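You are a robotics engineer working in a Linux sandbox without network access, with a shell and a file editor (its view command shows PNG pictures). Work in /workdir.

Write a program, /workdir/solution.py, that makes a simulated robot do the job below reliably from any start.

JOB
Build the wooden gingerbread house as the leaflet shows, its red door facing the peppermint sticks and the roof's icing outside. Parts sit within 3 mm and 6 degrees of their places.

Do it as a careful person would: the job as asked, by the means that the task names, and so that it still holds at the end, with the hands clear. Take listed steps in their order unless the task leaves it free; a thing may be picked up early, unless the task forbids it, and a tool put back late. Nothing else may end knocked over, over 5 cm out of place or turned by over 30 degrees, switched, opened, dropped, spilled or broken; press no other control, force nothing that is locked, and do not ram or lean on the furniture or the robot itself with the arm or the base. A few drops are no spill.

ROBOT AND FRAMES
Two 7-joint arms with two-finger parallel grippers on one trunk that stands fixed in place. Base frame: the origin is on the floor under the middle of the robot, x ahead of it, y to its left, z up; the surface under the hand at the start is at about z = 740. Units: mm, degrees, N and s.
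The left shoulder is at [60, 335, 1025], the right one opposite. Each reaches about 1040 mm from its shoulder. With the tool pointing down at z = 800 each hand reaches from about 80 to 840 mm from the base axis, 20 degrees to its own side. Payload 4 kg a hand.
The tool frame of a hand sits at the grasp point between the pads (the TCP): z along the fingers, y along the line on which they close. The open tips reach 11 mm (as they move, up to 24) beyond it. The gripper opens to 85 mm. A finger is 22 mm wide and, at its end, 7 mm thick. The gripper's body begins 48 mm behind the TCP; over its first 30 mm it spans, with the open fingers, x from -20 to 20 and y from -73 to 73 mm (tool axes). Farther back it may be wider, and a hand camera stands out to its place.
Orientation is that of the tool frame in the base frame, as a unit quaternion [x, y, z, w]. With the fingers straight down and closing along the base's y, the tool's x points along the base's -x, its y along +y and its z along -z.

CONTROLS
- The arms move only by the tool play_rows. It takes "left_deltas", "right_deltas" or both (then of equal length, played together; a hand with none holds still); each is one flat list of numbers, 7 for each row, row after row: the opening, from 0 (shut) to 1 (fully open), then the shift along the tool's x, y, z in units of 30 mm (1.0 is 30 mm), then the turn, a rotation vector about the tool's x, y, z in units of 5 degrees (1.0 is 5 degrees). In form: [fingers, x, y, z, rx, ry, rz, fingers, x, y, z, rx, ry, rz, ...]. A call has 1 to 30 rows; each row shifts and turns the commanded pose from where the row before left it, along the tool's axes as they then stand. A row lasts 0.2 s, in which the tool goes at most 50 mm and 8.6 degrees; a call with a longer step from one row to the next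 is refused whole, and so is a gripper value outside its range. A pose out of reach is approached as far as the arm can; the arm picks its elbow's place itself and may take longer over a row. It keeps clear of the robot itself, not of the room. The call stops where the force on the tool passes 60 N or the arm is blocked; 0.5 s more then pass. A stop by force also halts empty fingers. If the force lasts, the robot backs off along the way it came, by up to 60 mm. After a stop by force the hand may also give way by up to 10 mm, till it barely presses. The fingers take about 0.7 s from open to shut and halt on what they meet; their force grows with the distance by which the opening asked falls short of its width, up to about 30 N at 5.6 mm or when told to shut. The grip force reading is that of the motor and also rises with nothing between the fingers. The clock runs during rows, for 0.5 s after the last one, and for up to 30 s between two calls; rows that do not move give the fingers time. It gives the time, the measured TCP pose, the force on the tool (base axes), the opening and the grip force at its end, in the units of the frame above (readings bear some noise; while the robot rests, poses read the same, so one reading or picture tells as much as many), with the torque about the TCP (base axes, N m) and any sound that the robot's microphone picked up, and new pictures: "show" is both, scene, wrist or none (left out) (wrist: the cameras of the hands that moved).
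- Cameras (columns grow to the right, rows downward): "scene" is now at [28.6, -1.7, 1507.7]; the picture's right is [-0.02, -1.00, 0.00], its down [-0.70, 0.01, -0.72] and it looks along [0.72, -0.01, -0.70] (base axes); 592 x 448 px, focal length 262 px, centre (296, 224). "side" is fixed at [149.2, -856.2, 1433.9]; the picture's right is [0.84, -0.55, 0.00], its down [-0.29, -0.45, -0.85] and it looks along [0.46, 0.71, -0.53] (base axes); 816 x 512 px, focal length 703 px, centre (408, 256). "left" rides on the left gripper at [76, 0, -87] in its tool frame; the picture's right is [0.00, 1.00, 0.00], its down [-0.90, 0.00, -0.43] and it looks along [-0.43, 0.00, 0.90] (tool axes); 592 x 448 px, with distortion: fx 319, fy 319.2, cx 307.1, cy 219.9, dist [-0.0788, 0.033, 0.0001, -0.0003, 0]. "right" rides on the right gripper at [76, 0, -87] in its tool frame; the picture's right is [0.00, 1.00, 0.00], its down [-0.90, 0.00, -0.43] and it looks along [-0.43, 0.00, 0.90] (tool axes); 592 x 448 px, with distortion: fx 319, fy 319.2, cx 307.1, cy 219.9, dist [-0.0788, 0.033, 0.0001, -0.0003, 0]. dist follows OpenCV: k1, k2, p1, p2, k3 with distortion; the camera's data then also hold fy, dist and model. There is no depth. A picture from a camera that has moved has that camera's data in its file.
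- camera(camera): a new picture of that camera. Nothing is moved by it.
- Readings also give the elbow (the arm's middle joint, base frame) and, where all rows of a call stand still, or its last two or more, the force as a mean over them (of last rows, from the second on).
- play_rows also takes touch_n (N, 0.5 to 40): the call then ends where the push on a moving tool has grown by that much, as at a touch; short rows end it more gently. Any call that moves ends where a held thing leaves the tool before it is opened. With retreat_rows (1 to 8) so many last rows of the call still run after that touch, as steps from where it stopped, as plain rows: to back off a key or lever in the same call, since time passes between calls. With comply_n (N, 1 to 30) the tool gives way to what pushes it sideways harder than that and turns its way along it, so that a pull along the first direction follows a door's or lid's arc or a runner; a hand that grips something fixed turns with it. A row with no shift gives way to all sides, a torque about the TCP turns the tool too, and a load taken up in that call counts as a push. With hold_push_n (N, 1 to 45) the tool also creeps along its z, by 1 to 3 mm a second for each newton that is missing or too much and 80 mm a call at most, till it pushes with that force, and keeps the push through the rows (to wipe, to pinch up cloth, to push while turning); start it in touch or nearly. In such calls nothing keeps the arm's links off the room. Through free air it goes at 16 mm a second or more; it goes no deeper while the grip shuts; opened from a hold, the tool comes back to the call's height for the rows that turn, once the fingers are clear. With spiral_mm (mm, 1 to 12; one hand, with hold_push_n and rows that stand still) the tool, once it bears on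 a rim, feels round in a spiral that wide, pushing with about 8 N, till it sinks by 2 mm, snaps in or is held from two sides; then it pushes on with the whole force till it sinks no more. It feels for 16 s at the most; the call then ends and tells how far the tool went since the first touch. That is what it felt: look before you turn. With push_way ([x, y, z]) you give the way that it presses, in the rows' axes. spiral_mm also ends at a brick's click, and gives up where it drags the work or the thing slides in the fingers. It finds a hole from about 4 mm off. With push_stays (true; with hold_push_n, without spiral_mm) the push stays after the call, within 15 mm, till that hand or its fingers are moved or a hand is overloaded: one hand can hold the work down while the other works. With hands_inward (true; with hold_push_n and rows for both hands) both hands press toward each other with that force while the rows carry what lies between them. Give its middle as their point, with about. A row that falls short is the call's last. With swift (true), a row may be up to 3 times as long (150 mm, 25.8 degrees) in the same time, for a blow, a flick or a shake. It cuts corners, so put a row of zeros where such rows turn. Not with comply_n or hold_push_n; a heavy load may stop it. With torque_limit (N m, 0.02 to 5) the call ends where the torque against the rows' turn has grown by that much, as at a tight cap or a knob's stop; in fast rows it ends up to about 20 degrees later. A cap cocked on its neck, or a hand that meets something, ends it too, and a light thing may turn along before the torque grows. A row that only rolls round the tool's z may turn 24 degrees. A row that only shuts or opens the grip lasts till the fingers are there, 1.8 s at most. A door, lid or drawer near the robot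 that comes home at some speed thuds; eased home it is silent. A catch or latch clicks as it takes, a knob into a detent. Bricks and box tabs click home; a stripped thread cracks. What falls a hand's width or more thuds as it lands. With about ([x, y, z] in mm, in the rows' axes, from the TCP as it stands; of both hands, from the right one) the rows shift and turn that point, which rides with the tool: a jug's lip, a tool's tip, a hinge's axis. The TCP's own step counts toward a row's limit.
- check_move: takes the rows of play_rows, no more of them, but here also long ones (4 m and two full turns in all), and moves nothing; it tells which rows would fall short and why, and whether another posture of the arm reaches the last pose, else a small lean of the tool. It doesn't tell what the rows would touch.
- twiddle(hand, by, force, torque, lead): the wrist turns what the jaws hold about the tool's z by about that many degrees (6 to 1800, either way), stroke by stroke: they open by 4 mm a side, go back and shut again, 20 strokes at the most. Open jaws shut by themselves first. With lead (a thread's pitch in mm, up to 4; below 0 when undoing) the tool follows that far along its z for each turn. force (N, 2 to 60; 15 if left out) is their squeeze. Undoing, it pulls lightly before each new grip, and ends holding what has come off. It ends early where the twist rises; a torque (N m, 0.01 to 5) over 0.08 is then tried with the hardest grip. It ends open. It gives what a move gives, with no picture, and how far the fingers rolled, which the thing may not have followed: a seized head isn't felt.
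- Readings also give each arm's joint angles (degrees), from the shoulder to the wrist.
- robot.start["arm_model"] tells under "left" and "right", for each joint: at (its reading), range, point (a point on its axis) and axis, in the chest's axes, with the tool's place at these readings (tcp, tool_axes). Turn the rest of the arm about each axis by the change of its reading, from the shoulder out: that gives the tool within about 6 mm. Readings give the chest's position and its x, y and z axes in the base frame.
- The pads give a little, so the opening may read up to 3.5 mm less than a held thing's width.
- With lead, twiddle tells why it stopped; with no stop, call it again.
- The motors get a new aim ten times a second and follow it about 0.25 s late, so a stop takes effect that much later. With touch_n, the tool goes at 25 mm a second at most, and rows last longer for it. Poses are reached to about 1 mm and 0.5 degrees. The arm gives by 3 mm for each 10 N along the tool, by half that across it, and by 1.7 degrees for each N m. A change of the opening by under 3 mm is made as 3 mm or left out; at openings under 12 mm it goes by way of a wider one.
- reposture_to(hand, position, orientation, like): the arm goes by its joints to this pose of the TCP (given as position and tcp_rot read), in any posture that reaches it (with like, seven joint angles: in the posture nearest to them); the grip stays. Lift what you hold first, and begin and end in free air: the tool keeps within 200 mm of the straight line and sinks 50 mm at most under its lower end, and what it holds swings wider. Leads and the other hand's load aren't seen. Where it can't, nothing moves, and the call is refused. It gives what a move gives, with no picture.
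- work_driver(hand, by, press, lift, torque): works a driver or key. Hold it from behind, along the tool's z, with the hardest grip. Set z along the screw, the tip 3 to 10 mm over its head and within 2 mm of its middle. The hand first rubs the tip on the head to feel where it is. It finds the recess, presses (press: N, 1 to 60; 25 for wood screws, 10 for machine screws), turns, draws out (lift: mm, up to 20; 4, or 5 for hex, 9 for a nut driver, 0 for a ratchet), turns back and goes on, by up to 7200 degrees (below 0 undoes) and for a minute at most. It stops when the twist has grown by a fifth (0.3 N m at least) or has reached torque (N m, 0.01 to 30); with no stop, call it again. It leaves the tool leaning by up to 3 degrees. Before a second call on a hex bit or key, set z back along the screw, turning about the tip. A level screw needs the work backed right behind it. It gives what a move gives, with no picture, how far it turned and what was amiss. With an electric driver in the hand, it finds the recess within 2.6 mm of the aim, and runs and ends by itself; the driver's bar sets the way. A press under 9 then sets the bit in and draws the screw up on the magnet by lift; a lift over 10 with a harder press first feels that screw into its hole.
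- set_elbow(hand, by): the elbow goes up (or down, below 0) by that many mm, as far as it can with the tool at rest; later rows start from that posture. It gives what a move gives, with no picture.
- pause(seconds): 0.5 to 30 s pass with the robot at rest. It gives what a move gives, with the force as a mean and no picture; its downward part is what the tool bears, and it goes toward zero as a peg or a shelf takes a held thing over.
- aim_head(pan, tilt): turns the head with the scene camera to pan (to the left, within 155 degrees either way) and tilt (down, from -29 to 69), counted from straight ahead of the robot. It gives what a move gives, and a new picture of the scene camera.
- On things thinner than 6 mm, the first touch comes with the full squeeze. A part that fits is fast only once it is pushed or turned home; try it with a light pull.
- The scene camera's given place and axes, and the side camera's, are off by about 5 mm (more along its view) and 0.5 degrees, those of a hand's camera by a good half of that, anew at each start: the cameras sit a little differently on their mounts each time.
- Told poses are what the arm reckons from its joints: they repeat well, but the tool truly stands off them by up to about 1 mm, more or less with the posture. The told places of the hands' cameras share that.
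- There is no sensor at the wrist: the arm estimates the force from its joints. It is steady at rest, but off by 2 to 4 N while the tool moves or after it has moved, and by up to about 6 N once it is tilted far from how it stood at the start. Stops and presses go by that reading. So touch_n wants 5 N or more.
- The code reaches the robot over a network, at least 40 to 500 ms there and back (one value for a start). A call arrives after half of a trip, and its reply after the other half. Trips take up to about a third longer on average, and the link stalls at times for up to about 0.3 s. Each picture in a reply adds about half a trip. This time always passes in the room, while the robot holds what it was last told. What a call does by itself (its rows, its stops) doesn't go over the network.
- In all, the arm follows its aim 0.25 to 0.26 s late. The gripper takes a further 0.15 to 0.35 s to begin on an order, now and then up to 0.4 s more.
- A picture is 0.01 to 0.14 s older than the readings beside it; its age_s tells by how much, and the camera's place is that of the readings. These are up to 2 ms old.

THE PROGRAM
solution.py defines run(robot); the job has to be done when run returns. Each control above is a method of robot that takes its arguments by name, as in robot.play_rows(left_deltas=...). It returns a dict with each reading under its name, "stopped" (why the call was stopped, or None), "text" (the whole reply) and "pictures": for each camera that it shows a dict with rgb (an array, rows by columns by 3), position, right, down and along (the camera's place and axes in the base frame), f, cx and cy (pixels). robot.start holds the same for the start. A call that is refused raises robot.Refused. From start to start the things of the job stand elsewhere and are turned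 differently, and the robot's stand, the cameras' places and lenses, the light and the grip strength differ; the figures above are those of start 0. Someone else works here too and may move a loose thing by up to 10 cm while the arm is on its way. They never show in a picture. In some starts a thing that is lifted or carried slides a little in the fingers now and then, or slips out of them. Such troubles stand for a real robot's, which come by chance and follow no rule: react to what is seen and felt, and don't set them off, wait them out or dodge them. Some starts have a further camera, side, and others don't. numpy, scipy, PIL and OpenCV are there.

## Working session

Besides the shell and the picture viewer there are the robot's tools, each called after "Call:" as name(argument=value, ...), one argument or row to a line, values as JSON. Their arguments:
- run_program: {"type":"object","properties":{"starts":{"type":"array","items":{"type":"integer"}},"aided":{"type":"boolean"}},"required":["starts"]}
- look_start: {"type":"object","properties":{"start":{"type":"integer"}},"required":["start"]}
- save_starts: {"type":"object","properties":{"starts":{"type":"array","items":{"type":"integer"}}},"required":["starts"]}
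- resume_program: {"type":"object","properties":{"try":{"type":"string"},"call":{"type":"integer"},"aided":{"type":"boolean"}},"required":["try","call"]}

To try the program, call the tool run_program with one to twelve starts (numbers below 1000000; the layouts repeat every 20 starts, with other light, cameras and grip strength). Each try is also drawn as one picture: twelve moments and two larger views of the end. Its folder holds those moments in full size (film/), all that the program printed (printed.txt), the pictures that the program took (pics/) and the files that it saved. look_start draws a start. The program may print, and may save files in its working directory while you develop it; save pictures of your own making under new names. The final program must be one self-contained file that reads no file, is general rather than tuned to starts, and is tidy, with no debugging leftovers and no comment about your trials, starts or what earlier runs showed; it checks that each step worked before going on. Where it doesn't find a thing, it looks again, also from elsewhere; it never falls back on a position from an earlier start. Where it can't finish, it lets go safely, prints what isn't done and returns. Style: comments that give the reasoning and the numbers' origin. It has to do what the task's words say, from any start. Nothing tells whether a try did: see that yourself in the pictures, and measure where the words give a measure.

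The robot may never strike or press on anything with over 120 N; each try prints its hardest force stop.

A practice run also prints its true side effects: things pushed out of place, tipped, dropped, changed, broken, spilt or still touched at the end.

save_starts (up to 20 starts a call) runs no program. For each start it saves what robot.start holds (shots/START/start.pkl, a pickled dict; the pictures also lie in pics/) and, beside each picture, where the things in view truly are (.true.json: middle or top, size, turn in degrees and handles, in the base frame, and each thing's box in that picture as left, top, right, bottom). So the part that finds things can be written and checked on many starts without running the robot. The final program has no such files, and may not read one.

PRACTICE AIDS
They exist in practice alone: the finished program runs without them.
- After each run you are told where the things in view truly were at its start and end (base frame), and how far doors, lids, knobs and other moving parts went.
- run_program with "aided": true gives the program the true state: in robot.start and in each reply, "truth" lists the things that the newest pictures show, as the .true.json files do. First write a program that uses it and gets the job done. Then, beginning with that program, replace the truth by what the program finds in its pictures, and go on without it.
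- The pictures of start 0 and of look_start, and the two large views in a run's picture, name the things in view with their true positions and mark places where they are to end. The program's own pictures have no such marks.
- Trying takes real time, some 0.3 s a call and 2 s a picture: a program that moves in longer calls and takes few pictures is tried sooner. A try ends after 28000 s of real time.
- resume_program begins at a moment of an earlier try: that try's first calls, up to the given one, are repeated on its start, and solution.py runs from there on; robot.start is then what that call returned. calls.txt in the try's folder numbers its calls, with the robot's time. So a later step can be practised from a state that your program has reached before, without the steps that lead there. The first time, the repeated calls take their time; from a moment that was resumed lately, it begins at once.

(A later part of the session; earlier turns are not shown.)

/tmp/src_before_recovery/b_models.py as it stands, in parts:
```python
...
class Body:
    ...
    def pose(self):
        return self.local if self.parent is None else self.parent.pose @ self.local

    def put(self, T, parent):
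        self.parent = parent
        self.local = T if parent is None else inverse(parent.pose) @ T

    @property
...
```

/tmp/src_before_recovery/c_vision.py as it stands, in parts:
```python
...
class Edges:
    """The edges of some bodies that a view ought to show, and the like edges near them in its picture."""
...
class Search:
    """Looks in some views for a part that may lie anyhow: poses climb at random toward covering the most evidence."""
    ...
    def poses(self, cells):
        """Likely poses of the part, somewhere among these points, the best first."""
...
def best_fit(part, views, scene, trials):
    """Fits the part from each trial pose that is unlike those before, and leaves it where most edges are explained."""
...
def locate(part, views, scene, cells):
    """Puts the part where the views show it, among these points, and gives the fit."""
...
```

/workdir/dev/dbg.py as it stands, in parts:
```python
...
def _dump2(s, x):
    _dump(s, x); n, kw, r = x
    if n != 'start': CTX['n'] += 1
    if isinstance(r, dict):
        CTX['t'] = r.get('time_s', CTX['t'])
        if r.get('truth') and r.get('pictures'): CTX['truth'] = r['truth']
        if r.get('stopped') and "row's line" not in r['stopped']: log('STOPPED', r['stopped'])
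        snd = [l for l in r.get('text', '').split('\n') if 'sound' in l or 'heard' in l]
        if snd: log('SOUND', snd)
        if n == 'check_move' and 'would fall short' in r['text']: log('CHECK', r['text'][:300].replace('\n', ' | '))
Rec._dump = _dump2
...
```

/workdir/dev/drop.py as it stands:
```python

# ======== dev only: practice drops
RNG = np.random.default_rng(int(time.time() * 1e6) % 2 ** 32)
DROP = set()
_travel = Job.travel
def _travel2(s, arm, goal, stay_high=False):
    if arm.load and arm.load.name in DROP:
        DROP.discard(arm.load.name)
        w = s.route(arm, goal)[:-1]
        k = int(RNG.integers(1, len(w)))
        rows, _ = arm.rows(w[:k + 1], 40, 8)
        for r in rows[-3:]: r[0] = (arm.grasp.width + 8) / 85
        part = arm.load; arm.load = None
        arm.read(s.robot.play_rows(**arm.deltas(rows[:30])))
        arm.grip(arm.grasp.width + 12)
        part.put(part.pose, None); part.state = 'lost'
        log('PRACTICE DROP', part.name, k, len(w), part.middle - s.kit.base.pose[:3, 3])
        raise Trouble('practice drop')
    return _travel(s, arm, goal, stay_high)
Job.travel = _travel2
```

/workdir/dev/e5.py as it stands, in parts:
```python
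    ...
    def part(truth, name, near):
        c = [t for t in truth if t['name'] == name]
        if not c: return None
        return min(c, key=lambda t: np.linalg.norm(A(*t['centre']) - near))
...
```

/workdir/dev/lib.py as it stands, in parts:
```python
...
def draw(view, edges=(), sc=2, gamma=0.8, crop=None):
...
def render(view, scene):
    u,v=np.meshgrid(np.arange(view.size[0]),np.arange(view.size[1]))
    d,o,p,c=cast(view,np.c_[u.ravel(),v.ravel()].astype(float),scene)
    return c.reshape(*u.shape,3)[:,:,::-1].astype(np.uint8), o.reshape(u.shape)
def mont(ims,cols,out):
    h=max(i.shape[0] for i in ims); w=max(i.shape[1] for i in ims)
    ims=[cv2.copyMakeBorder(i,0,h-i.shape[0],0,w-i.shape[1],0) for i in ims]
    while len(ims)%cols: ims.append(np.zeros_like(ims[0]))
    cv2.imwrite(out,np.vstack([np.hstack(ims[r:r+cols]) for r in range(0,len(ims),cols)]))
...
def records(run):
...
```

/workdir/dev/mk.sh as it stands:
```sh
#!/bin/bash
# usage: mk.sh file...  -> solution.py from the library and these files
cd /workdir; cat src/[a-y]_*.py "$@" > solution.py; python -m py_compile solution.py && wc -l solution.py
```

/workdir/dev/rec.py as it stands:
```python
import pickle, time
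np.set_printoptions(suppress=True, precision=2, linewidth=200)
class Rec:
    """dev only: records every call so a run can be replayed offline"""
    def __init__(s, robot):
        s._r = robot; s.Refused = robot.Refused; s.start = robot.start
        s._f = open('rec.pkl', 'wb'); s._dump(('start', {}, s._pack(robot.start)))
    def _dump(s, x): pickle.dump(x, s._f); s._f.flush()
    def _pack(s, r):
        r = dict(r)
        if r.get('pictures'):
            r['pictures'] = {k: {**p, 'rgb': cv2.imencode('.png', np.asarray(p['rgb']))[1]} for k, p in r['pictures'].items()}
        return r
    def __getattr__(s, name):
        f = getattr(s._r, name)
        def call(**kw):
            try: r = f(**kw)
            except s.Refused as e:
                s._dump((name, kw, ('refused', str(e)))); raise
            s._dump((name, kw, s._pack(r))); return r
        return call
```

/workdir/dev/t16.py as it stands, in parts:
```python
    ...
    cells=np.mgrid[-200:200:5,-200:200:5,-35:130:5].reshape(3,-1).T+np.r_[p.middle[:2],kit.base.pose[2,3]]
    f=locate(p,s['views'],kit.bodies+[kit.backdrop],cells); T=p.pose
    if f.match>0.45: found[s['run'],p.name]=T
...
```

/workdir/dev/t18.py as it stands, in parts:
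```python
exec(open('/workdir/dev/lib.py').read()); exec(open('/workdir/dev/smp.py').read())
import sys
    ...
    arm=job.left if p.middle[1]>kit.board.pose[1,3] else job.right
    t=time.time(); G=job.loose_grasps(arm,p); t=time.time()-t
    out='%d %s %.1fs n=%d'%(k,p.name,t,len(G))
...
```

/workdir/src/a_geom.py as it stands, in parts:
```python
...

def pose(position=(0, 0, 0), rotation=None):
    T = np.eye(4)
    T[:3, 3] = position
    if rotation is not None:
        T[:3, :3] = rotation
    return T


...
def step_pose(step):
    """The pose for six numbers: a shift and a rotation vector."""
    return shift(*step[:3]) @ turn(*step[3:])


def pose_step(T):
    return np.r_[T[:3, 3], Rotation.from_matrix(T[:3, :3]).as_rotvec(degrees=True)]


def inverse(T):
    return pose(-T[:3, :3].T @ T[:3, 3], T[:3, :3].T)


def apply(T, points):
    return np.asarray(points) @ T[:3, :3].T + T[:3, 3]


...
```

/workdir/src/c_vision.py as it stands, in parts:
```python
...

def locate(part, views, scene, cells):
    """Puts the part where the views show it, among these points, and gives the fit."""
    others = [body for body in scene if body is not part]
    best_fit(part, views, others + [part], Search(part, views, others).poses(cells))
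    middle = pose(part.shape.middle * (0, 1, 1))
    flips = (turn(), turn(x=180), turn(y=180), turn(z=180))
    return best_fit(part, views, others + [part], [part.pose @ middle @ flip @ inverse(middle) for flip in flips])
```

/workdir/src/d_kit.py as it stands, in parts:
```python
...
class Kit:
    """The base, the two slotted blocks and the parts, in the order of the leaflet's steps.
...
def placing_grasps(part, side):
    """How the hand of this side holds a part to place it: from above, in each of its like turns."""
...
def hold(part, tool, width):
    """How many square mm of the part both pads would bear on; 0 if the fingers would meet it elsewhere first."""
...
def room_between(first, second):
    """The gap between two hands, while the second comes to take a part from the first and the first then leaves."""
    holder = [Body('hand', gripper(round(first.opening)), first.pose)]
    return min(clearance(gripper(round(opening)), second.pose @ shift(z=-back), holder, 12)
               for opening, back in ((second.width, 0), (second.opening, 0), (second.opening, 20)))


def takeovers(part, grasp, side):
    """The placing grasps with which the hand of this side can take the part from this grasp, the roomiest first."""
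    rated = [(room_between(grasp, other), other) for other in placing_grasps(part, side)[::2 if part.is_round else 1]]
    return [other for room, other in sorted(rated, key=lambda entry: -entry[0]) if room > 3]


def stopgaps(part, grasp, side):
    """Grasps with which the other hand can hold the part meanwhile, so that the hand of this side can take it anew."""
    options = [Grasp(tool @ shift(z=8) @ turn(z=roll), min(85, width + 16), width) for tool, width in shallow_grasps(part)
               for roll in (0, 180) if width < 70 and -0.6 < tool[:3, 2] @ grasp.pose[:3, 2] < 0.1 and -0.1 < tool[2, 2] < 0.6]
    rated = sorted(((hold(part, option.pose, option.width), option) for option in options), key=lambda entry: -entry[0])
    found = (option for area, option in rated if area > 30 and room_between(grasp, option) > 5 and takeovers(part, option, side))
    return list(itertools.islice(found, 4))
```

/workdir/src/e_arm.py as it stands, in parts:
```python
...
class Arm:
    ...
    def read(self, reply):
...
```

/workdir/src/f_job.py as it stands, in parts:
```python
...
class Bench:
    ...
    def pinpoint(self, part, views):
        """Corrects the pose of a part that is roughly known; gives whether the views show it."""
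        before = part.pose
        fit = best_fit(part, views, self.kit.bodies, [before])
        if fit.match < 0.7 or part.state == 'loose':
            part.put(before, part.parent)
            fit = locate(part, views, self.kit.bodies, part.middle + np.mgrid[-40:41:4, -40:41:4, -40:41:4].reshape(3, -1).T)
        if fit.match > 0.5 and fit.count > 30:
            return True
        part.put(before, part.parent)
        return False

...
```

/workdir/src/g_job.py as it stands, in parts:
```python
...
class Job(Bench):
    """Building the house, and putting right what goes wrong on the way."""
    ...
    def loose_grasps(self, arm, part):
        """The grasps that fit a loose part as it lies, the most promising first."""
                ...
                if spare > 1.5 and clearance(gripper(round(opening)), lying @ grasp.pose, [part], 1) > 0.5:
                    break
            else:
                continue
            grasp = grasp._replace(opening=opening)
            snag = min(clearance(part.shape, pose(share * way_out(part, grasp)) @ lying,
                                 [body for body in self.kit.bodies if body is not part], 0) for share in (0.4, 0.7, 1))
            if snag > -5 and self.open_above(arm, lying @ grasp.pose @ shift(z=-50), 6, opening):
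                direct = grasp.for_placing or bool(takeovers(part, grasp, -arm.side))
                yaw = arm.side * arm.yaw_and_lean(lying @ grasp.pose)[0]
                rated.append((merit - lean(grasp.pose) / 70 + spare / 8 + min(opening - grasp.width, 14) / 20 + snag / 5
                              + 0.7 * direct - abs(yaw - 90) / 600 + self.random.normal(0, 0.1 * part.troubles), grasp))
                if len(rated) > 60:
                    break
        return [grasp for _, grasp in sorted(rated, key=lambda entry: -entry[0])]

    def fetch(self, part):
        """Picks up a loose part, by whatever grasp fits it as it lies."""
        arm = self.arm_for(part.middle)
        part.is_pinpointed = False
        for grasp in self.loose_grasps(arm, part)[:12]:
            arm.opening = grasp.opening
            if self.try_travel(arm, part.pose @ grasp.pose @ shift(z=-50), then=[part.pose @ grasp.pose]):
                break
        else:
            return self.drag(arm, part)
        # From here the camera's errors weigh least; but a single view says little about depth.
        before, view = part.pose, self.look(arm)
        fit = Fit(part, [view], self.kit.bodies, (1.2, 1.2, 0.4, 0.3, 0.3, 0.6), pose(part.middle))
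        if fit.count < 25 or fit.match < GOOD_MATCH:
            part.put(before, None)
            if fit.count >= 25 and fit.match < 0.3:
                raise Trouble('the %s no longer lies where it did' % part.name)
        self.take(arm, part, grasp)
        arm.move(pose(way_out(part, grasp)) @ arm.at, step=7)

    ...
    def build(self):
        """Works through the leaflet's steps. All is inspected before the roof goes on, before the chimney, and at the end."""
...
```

View /workdir/v/a.png

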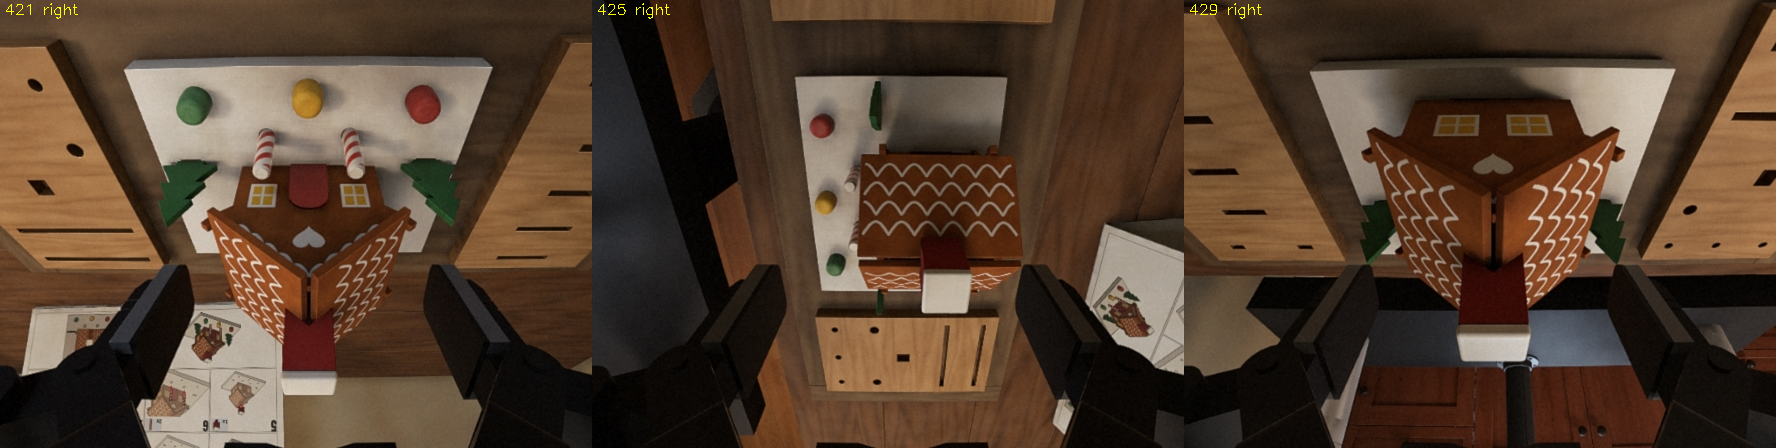

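```bash
cd /workdir && cat > dev/replay.py <<'E'
# replays a recorded run through the current library; job is left at the state of call `upto`
class Stop(BaseException): pass
class Replay:
    class Refused(Exception): pass
    def __init__(s, run, upto):
        s.R = records(run); s.start = s.R[0][2]; s.k = 0; s.upto = upto
    def __getattr__(s, name):
        def call(**kw):
            while True:
                if s.k >= s.upto or s.k + 1 >= len(s.R): raise Stop()
                s.k += 1
                n, k, r = s.R[s.k]
                if n == name: break
                if name == 'check_move': s.k -= 1; return dict(text='')
                if n != 'check_move': print('MISMATCH', s.k, n, name); raise Stop()
            if isinstance(r, tuple): raise s.Refused(r[1])
            return r
        return call
VIEWS = {}
def replay(run, upto):
    robot = Replay(run, upto); job = Job(robot)
    look = job.look
    def look2(arm):
        v = look(arm); VIEWS[robot.k] = v; return v
    job.look = look2
    try: job.build()
    except Stop: pass
    return job
def keep_state(job, name):
    B = [job.kit.board, *job.kit.holders, *job.kit.parts]
    pickle.dump(([(b.name, b.local, b.parent.name if b.parent else None, getattr(b, 'state', None)) for b in B],
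                 {k: (v.__dict__ | dict(hands=[(h.shape.corners[:, 1].max(), h.pose) for h in v.hands])) for k, v in list(VIEWS.items())[-8:]}), open(name, 'wb'))
E
cat > dev/t19.py <<'E'
exec(open('/workdir/dev/lib.py').read()); exec(open('/workdir/dev/replay.py').read())
job=replay('014_start26',429)
ims=[]
for k in (417,421,429):
    v=VIEWS[k]; im,o=render(v,job.kit.bodies+v.hands); ims+= [im, draw(v,[Edges(v,[job.kit.base,*job.kit.parts],job.kit.bodies,3)],1)]
    B=job.kit.bodies+v.hands
    print(k,{B[i].name if i>=0 else None:int((o==i).sum()) for i in np.unique(o)})
mont(ims,2,'v/a.png')
E
time python dev/t19.py
```

```text
the snow base is not where it was; trying again
417 {'table': 35766, 'backdrop': 1786, 'board': 63046, 'snow base': 43572, 'left block': 607, 'right block': 34768, 'window gable': 35, 'door gable': 6814, 'right wall': 264, 'right roof panel': 2474, 'left roof panel': 257, 'left stick': 2015, 'right stick': 860, 'left tree': 1552, 'right tree': 4385, 'red gumdrop': 672, 'yellow gumdrop': 1971, 'green gumdrop': 1830, 'hand': 62542}
421 {None: 1955, 'table': 12032, 'backdrop': 29342, 'board': 49003, 'snow base': 37281, 'left block': 21335, 'right block': 26119, 'window gable': 149, 'door gable': 11851, 'right roof panel': 6775, 'left roof panel': 6746, 'chimney': 4247, 'left stick': 804, 'right stick': 801, 'left tree': 2264, 'right tree': 2254, 'red gumdrop': 1044, 'yellow gumdrop': 1011, 'green gumdrop': 1055, 'hand': 49148}
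429 {None: 46217, 'table': 4975, 'board': 45556, 'snow base': 24902, 'left block': 27041, 'right block': 21018, 'window gable': 11625, 'door gable': 201, 'right roof panel': 12278, 'left roof panel': 12323, 'chimney': 6898, 'left tree': 1511, 'right tree': 1523, 'hand': 49148}
real	0m24.587s
user	0m26.154s
sys	0m0.977s
```

View /workdir/v/a.png

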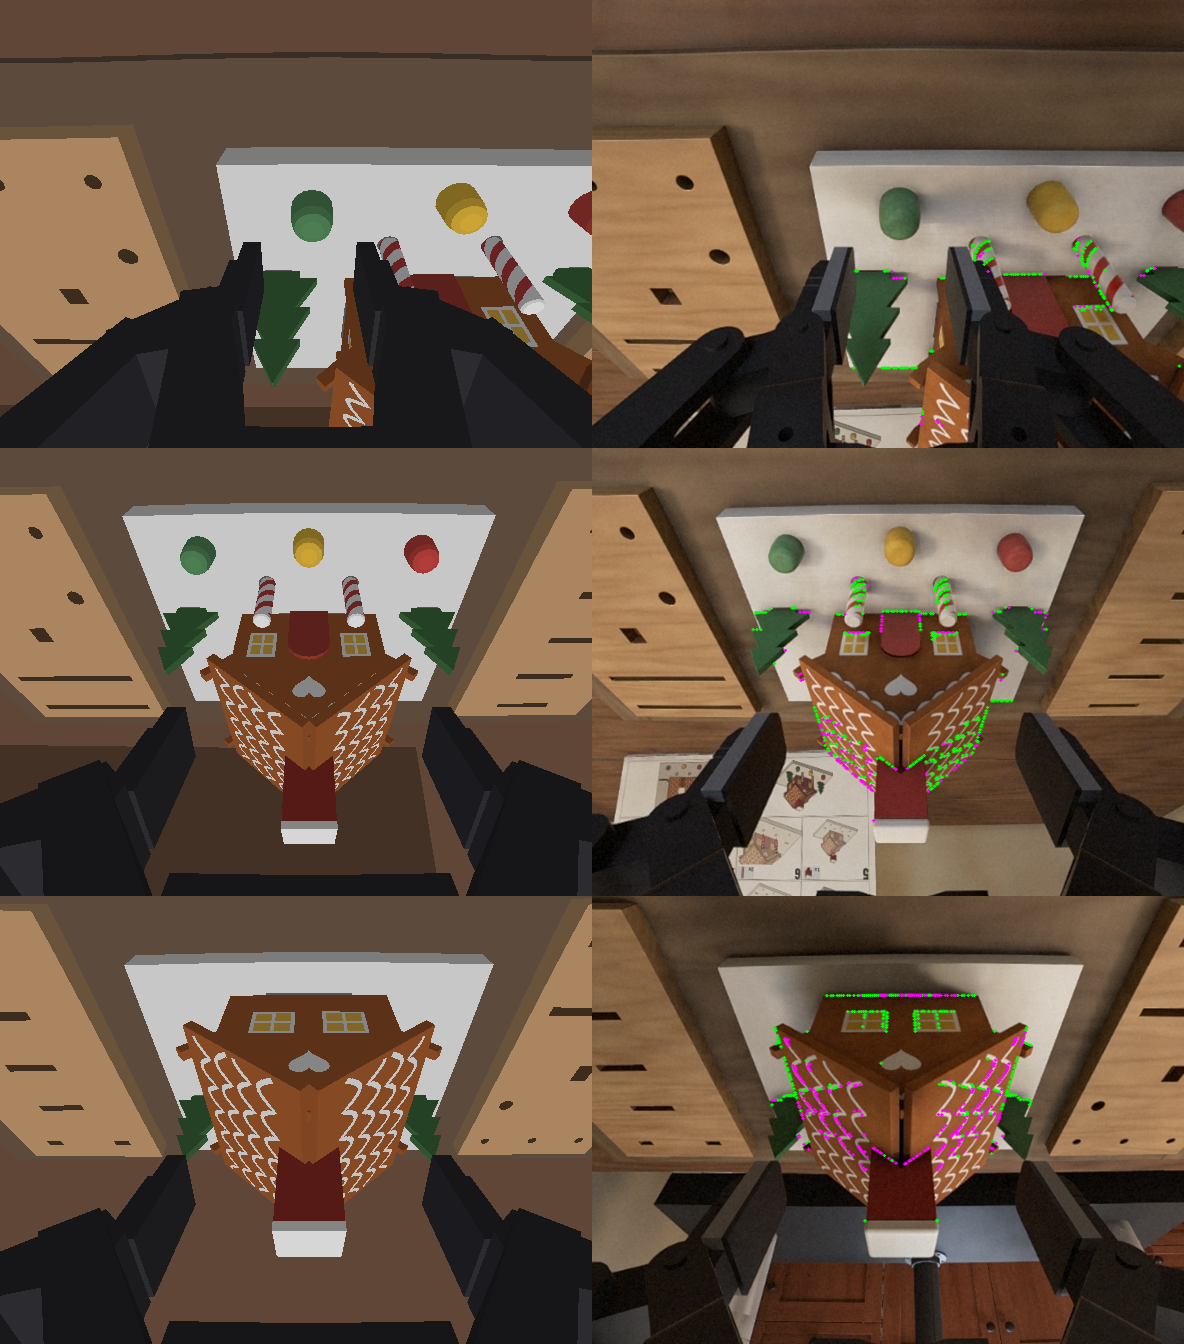

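```bash
cd /workdir && cat > dev/t20.py <<'E'
exec(open('/workdir/dev/lib.py').read()); exec(open('/workdir/dev/replay.py').read())
job=replay('014_start26',429)
for b in job.kit.holders: R=b.pose[:3,:3]; print(b.name, abs(R@R.T-np.eye(3)).max())
E
python dev/t20.py
python - <<'E'
s=open('/workdir/src/b_models.py').read()
s=s.replace('''        self.parent = parent
        self.local = T if parent is None else inverse(parent.pose) @ T
''','''        """Going by way of six numbers keeps rounding errors from piling up in the rotation."""
        self.parent = parent
        self.local = step_pose(pose_step(T if parent is None else inverse(parent.pose) @ T))
''')
open('/workdir/src/b_models.py','w').write(s)
E
python dev/t20.py
```

```text
the snow base is not where it was; trying again
snow base 0.01571030487177716
left block 2.942091015256665e-14
right block 1.4088730182493236e-13
the right hand fell short of its aim; trying again
MISMATCH 385 pause play_rows
snow base 6.658691236030952e-18
left block 2.220446049250313e-16
right block 2.220446049250313e-16
```

```bash
cd /workdir && python - <<'E'
def sub(f,a,b):
    s=open(f).read(); assert s.count(a)==1,(f,a,s.count(a)); open(f,'w').write(s.replace(a,b))
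F,G,D,C='src/f_job.py','src/g_job.py','src/d_kit.py','src/c_vision.py'
sub(C,'''    """Puts the part where the views show it, among these points, and gives the fit."""
    others = [body for body in scene if body is not part]
    best_fit(part, views, others + [part], Search(part, views, others).poses(cells))
''','''    """Puts the part where the views show it, among these points or at a guessed pose, and gives the fit."""
    others = [body for body in scene if body is not part]
    best_fit(part, views, others + [part], [*guesses, *Search(part, views, others).poses(cells)])
''')
sub(C,'def locate(part, views, scene, cells):','def locate(part, views, scene, cells, guesses=()):')
sub(F,'''            part.put(before, part.parent)
            fit = locate(part, views, self.kit.bodies, part.middle + np.mgrid[-40:41:4, -40:41:4, -40:41:4].reshape(3, -1).T)
''','''            cells = apply(before, part.shape.middle) + np.mgrid[-40:41:4, -40:41:4, -40:41:4].reshape(3, -1).T
            fit = locate(part, views, self.kit.bodies, cells, [part.pose])
''')
sub(D,'''def takeovers(part, grasp, side):
    """The placing grasps with which the hand of this side can take the part from this grasp, the roomiest first."""
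    rated = [(room_between(grasp, other), other) for other in placing_grasps(part, side)[::2 if part.is_round else 1]]
    return [other for room, other in sorted(rated, key=lambda entry: -entry[0]) if room > 3]
''','''def takeovers(part, grasp, side):
    """The placing grasps with which the hand of this side can take the part from this grasp, the roomiest first."""
    options = placing_grasps(part, side)[::2 if part.is_round else 1]
    return ranked([(room, option) for option in options if (room := room_between(grasp, option)) > 3])
''')
sub(D,'''    rated = sorted(((hold(part, option.pose, option.width), option) for option in options), key=lambda entry: -entry[0])
    found = (option for area, option in rated if area > 30 and room_between(grasp, option) > 5 and takeovers(part, option, side))
    return list(itertools.islice(found, 4))
''','''    options = ranked([(area, option) for option in options if (area := hold(part, option.pose, option.width)) > 30])
    return list(itertools.islice((option for option in options
                                  if room_between(grasp, option) > 4 and takeovers(part, option, side)), 4))
''')
sub('src/a_geom.py','''def pose(position''','''def ranked(rated):
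    """From pairs of a merit and a thing: the things, the best first."""
    return [thing for _, thing in sorted(rated, key=lambda pair: -pair[0])]


def pose(position''')
sub(G,'''                direct = grasp.for_placing or bool(takeovers(part, grasp, -arm.side))
''','''                # The more room the other hand has to take it over, the better.
                direct = 12 if grasp.for_placing else max((room_between(grasp, other) for other in takeovers(part, grasp, -arm.side)[:1]), default=-3)
''')
sub(G,'''+ 0.7 * direct - abs''','''+ direct / 10 - abs''')
sub(G,'''        return [grasp for _, grasp in sorted(rated, key=lambda entry: -entry[0])]
''','''        return (grasp for grasp in ranked(rated)
                if grasp.for_placing or takeovers(part, grasp, -arm.side) or stopgaps(part, grasp, arm.side))
''')
sub(G,'for grasp in self.loose_grasps(arm, part)[:12]:','for grasp in itertools.islice(self.loose_grasps(arm, part), 12):')
s=open('dev/t18.py').read().replace('G=job.loose_grasps(arm,p);','G=list(itertools.islice(job.loose_grasps(arm,p),1));'); open('dev/t18.py','w').write(s)
s=open('dev/t16.py').read().replace('kit.bodies+[kit.backdrop]','kit.bodies'); open('dev/t16.py','w').write(s)
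E
(time python dev/t16.py) 2>&1 | tail -38; (time python dev/t18.py) 2>&1 | tail -38
```

```text
0 door gable 6.1s 0.73 n 551 err [-1. -1.  0.] tilt 91/90
1 left wall 3.8s 0.83 n 882 err [-1.  0.  1.] tilt 92/93
2 left roof panel 5.3s 0.75 n 573 err [-1. -0.  0.] tilt 49/50
3 chimney 3.8s 0.72 n 338 err [-1. -0.  1.] tilt 84/83
4 left tree 3.0s 0.75 n 271 err [-1.  0.  0.] tilt 47/47
5 yellow gumdrop 4.5s 0.86 n 154 err [ 0. -0.  1.] tilt 97/94
6 window gable 4.7s 0.52 n 640 err [-13.  -3.  26.] tilt 155/25
7 window gable 4.2s 0.83 n 1409 err [0. 0. 0.] tilt 106/106
8 right wall 3.2s 0.83 n 790 err [0. 0. 0.] tilt 109/109
9 right roof panel 3.8s 0.93 n 1985 err [-0.  0.  0.] tilt 89/90
10 chimney 4.3s 0.80 n 346 err [-0.  1.  1.] tilt 88/89
11 left stick 4.1s 0.80 n 254 err [1. 3. 3.] tilt 115/64
12 red gumdrop 4.3s 0.78 n 143 err [1. 1. 1.] tilt 88/94
13 chimney 2.9s 0.94 n 250 err [0. 1. 1.] tilt 0/0
14 right stick 3.7s 0.89 n 328 err [-0.  0.  1.] tilt 88/90
15 right tree 3.0s 0.90 n 309 err [-2.  1.  2.] tilt 90/90
16 yellow gumdrop 4.4s 0.90 n 98 err [0. 0. 1.] tilt 2/0
17 green gumdrop 4.4s 0.88 n 155 err [-0.  0.  1.] tilt 92/94
18 chimney 3.9s 0.56 n 375 err [ 1. -0.  1.] tilt 87/89
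19 right stick 3.6s 0.20 n 46 err [  93.   83. -102.] tilt 151/0
20 right tree 3.7s 0.50 n 262 err [ 0. -1. -1.] tilt 103/105
21 yellow gumdrop 4.8s 0.83 n 139 err [ 2. -0. -1.] tilt 87/94
22 green gumdrop 4.7s 0.91 n 104 err [ 1. -1. -0.] tilt 1/0
23 chimney 4.3s 0.95 n 221 err [ 3. -0.  1.] tilt 88/89
24 right stick 4.1s 0.84 n 311 err [2. 0. 0.] tilt 90/90
25 right tree 2.9s 0.74 n 291 err [3. 0. 1.] tilt 86/87
26 yellow gumdrop 3.2s 0.65 n 17 err [-441. -454. -820.] tilt 80/94
27 green gumdrop 4.6s 0.98 n 105 err [ 2. -1.  1.] tilt 2/0
28 chimney 3.9s 0.71 n 314 err [-0. -1. -1.] tilt 90/89
29 right stick 3.8s 0.70 n 157 err [ 0.  1. -0.] tilt 179/0
30 right tree 3.4s 0.26 n 165 err [-30.  89. -79.] tilt 51/90
31 yellow gumdrop 4.7s 0.89 n 106 err [ 0.  1. -1.] tilt 1/0
32 green gumdrop 4.7s 0.87 n 102 err [-0. -0. -0.] tilt 1/0

real	2m16.089s
user	2m36.821s
sys	0m1.678s
0 door gable 0.5s n=1 w 60/78 tip [ -5.   0. -13.] yaw 1 lean 2 area 54 direct 1 room 12 meet [-49.  -0. 110.] l 90[-45.  -0.] r 0[45. -0.] 0.0s
1 left wall 2.4s n=1 w 44/62 tip [  5.   0. -12.] yaw -35 lean 9 area 45 direct 2 room 12 meet [-49.  -0. 111.] l 270[-45.  -0.] r -180[45. -0.] 0.0s
2 left roof panel 3.3s n=1 w 6/26 tip [-0. 22. 42.] yaw -186 lean 50 area 660 PLACING
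3 chimney 2.1s n=1 w 16/34 tip [ -0.  -3. -14.] yaw -88 lean 10 area 123 direct 2 room 12 meet [ -49. -130.   91.] r -270[38. -0.] l 270[-38.   0.] 0.0s
4 left tree 1.0s n=1 w 6/26 tip [-0. -0. 34.] yaw 88 lean 47 area 573 PLACING
5 yellow gumdrop 4.0s n=1 w 22/40 tip [-8.  0.  9.] yaw -124 lean 8 area 99 direct 2 room 7 meet [-49. 130.  71.] r -102[52. -0.] l 4[-52.  -0.] 0.1s
6 window gable 0.5s n=0
7 window gable 0.4s n=1 w 60/78 tip [ -3.   0. -12.] yaw 0 lean 1 area 51 direct 2 room 12 meet [ -45. -126.   91.] l 270[-52.  -0.] r -0[52.  0.] 0.0s
8 right wall 1.5s n=1 w 44/62 tip [  3.   0. -12.] yaw 131 lean 4 area 51 direct 2 room 12 meet [ 45. 134. 110.] l 90[-53.   0.] r -180[52. -0.] 0.0s
9 right roof panel 2.6s n=1 w 83/85 tip [ 5. 30. 30.] yaw -35 lean 0 area 111 direct 1 room 12 meet [-45. 134.  71.] r -1[45.  2.] l 181[-45.   2.] 0.0s
10 chimney 0.2s n=0
11 left stick 4.3s n=1 w 12/30 tip [ 3. -3. -0.] yaw -89 lean 11 area 120 direct 12 room 12 meet [  45. -126.   91.] r -274[46.  0.] l 73[-46.   0.] 0.0s
12 red gumdrop 2.5s n=1 w 22/40 tip [ 8. -0. 16.] yaw -22 lean 1 area 57 direct 1 room 4 meet [ 45. 134.  71.] r -102[45. -0.] l 3[-45.  -0.] 0.1s
13 chimney 2.3s n=1 w 30/50 tip [ 0.  0. 27.] yaw -91 lean 1 area 561 PLACING
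14 right stick 5.9s n=1 w 12/18 tip [ 3. -0. -1.] yaw -4 lean 1 area 99 direct 12 room 12 meet [ -52. -136.  150.] r -263[51. -0.] l 240[-51.  -0.] 0.1s
15 right tree 0.5s n=1 w 16/34 tip [  2.   0. -12.] yaw 78 lean 0 area 45 direct 2 room 12 meet [-52. 124. 150.] l 270[-45.   0.] r -180[45.  0.] 0.1s
16 yellow gumdrop 4.0s n=1 w 21/36 tip [-0. -1.  6.] yaw -63 lean 11 area 66 PLACING
17 green gumdrop 3.6s n=1 w 22/40 tip [ 0. -8.  7.] yaw -94 lean 3 area 96 direct 2 room 7 meet [ -52. -136.  130.] r -258[45. -0.] l 178[-45.  -0.] 0.1s
18 chimney 1.6s n=1 w 64/82 tip [  0. -12.  20.] yaw -87 lean 2 area 189 direct 2 room 3 meet [ -46. -135.  151.] r -1[45.  2.] l 271[-45.   2.] 0.1s
20 right tree 0.6s n=1 w 16/34 tip [ -4.   0. -12.] yaw 138 lean 19 area 48 direct 2 room 12 meet [-46. 125. 131.] l 90[-45.   0.] r -0[45. -0.] 0.1s
21 yellow gumdrop 3.5s n=1 w 22/40 tip [-8.  1.  7.] yaw -83 lean 2 area 93 direct 2 room 5 meet [ -46. -135.  131.] r -102[44. -0.] l 8[-44.  -0.] 0.1s
22 green gumdrop 2.8s n=1 w 21/36 tip [-1. -1.  6.] yaw -91 lean 10 area 66 PLACING
23 chimney 1.5s n=1 w 64/82 tip [-2.  7. 20.] yaw -86 lean 3 area 126 direct 0 stopgaps 2 room 4 meet [ -53. -118.  111.] r -105[45. -0.] l -0[-45.  -0.] 0.5s
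24 right stick 4.0s n=1 w 12/18 tip [ 0. -5. 18.] yaw -40 lean 0 area 99 direct 0 stopgaps 4 room 4 meet [ -53. -118.  111.] r -31[45.  1.] l 1[-45.   1.] 1.8s
25 right tree 0.6s n=1 w 6/24 tip [ -0. -12.  14.] yaw 83 lean 3 area 618 direct 2 room 7 meet [-53. 142. 111.] l 270[-45.  -0.] r -90[45.  0.] 0.0s
27 green gumdrop 3.0s n=1 w 21/36 tip [-1.  1.  6.] yaw -87 lean 10 area 66 PLACING
28 chimney 1.3s n=1 w 16/34 tip [  0.  12. -10.] yaw -67 lean 1 area 162 direct 2 room 12 meet [ -59. -116.  130.] r -270[45.  0.] l 90[-45.   0.] 0.1s
29 right stick 3.5s n=1 w 12/30 tip [0. 0. 8.] yaw -101 lean 1 area 117 direct 12 room 12 meet [-59.  14. 190.] r -35[83.  2.] l 98[-83.   2.] 0.1s
31 yellow gumdrop 4.0s n=1 w 21/36 tip [ 1. -1.  6.] yaw -57 lean 13 area 75 PLACING
32 green gumdrop 3.4s n=1 w 21/36 tip [-1. -1.  6.] yaw -97 lean 11 area 66 PLACING

real	1m17.514s
user	1m17.270s
sys	0m0.164s
```

```bash
cd /workdir && cat >> dev/drop.py <<'E'
_names = [p.name for p in Kit(np.eye(4)).parts]
DROP.update(RNG.choice(_names, 4, replace=False))
print('practice drops:', ', '.join(n for n in _names if n in DROP))
E
dev/mk.sh dev/rec.py dev/dbg.py dev/drop.py
```

```text
1906 solution.py
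```

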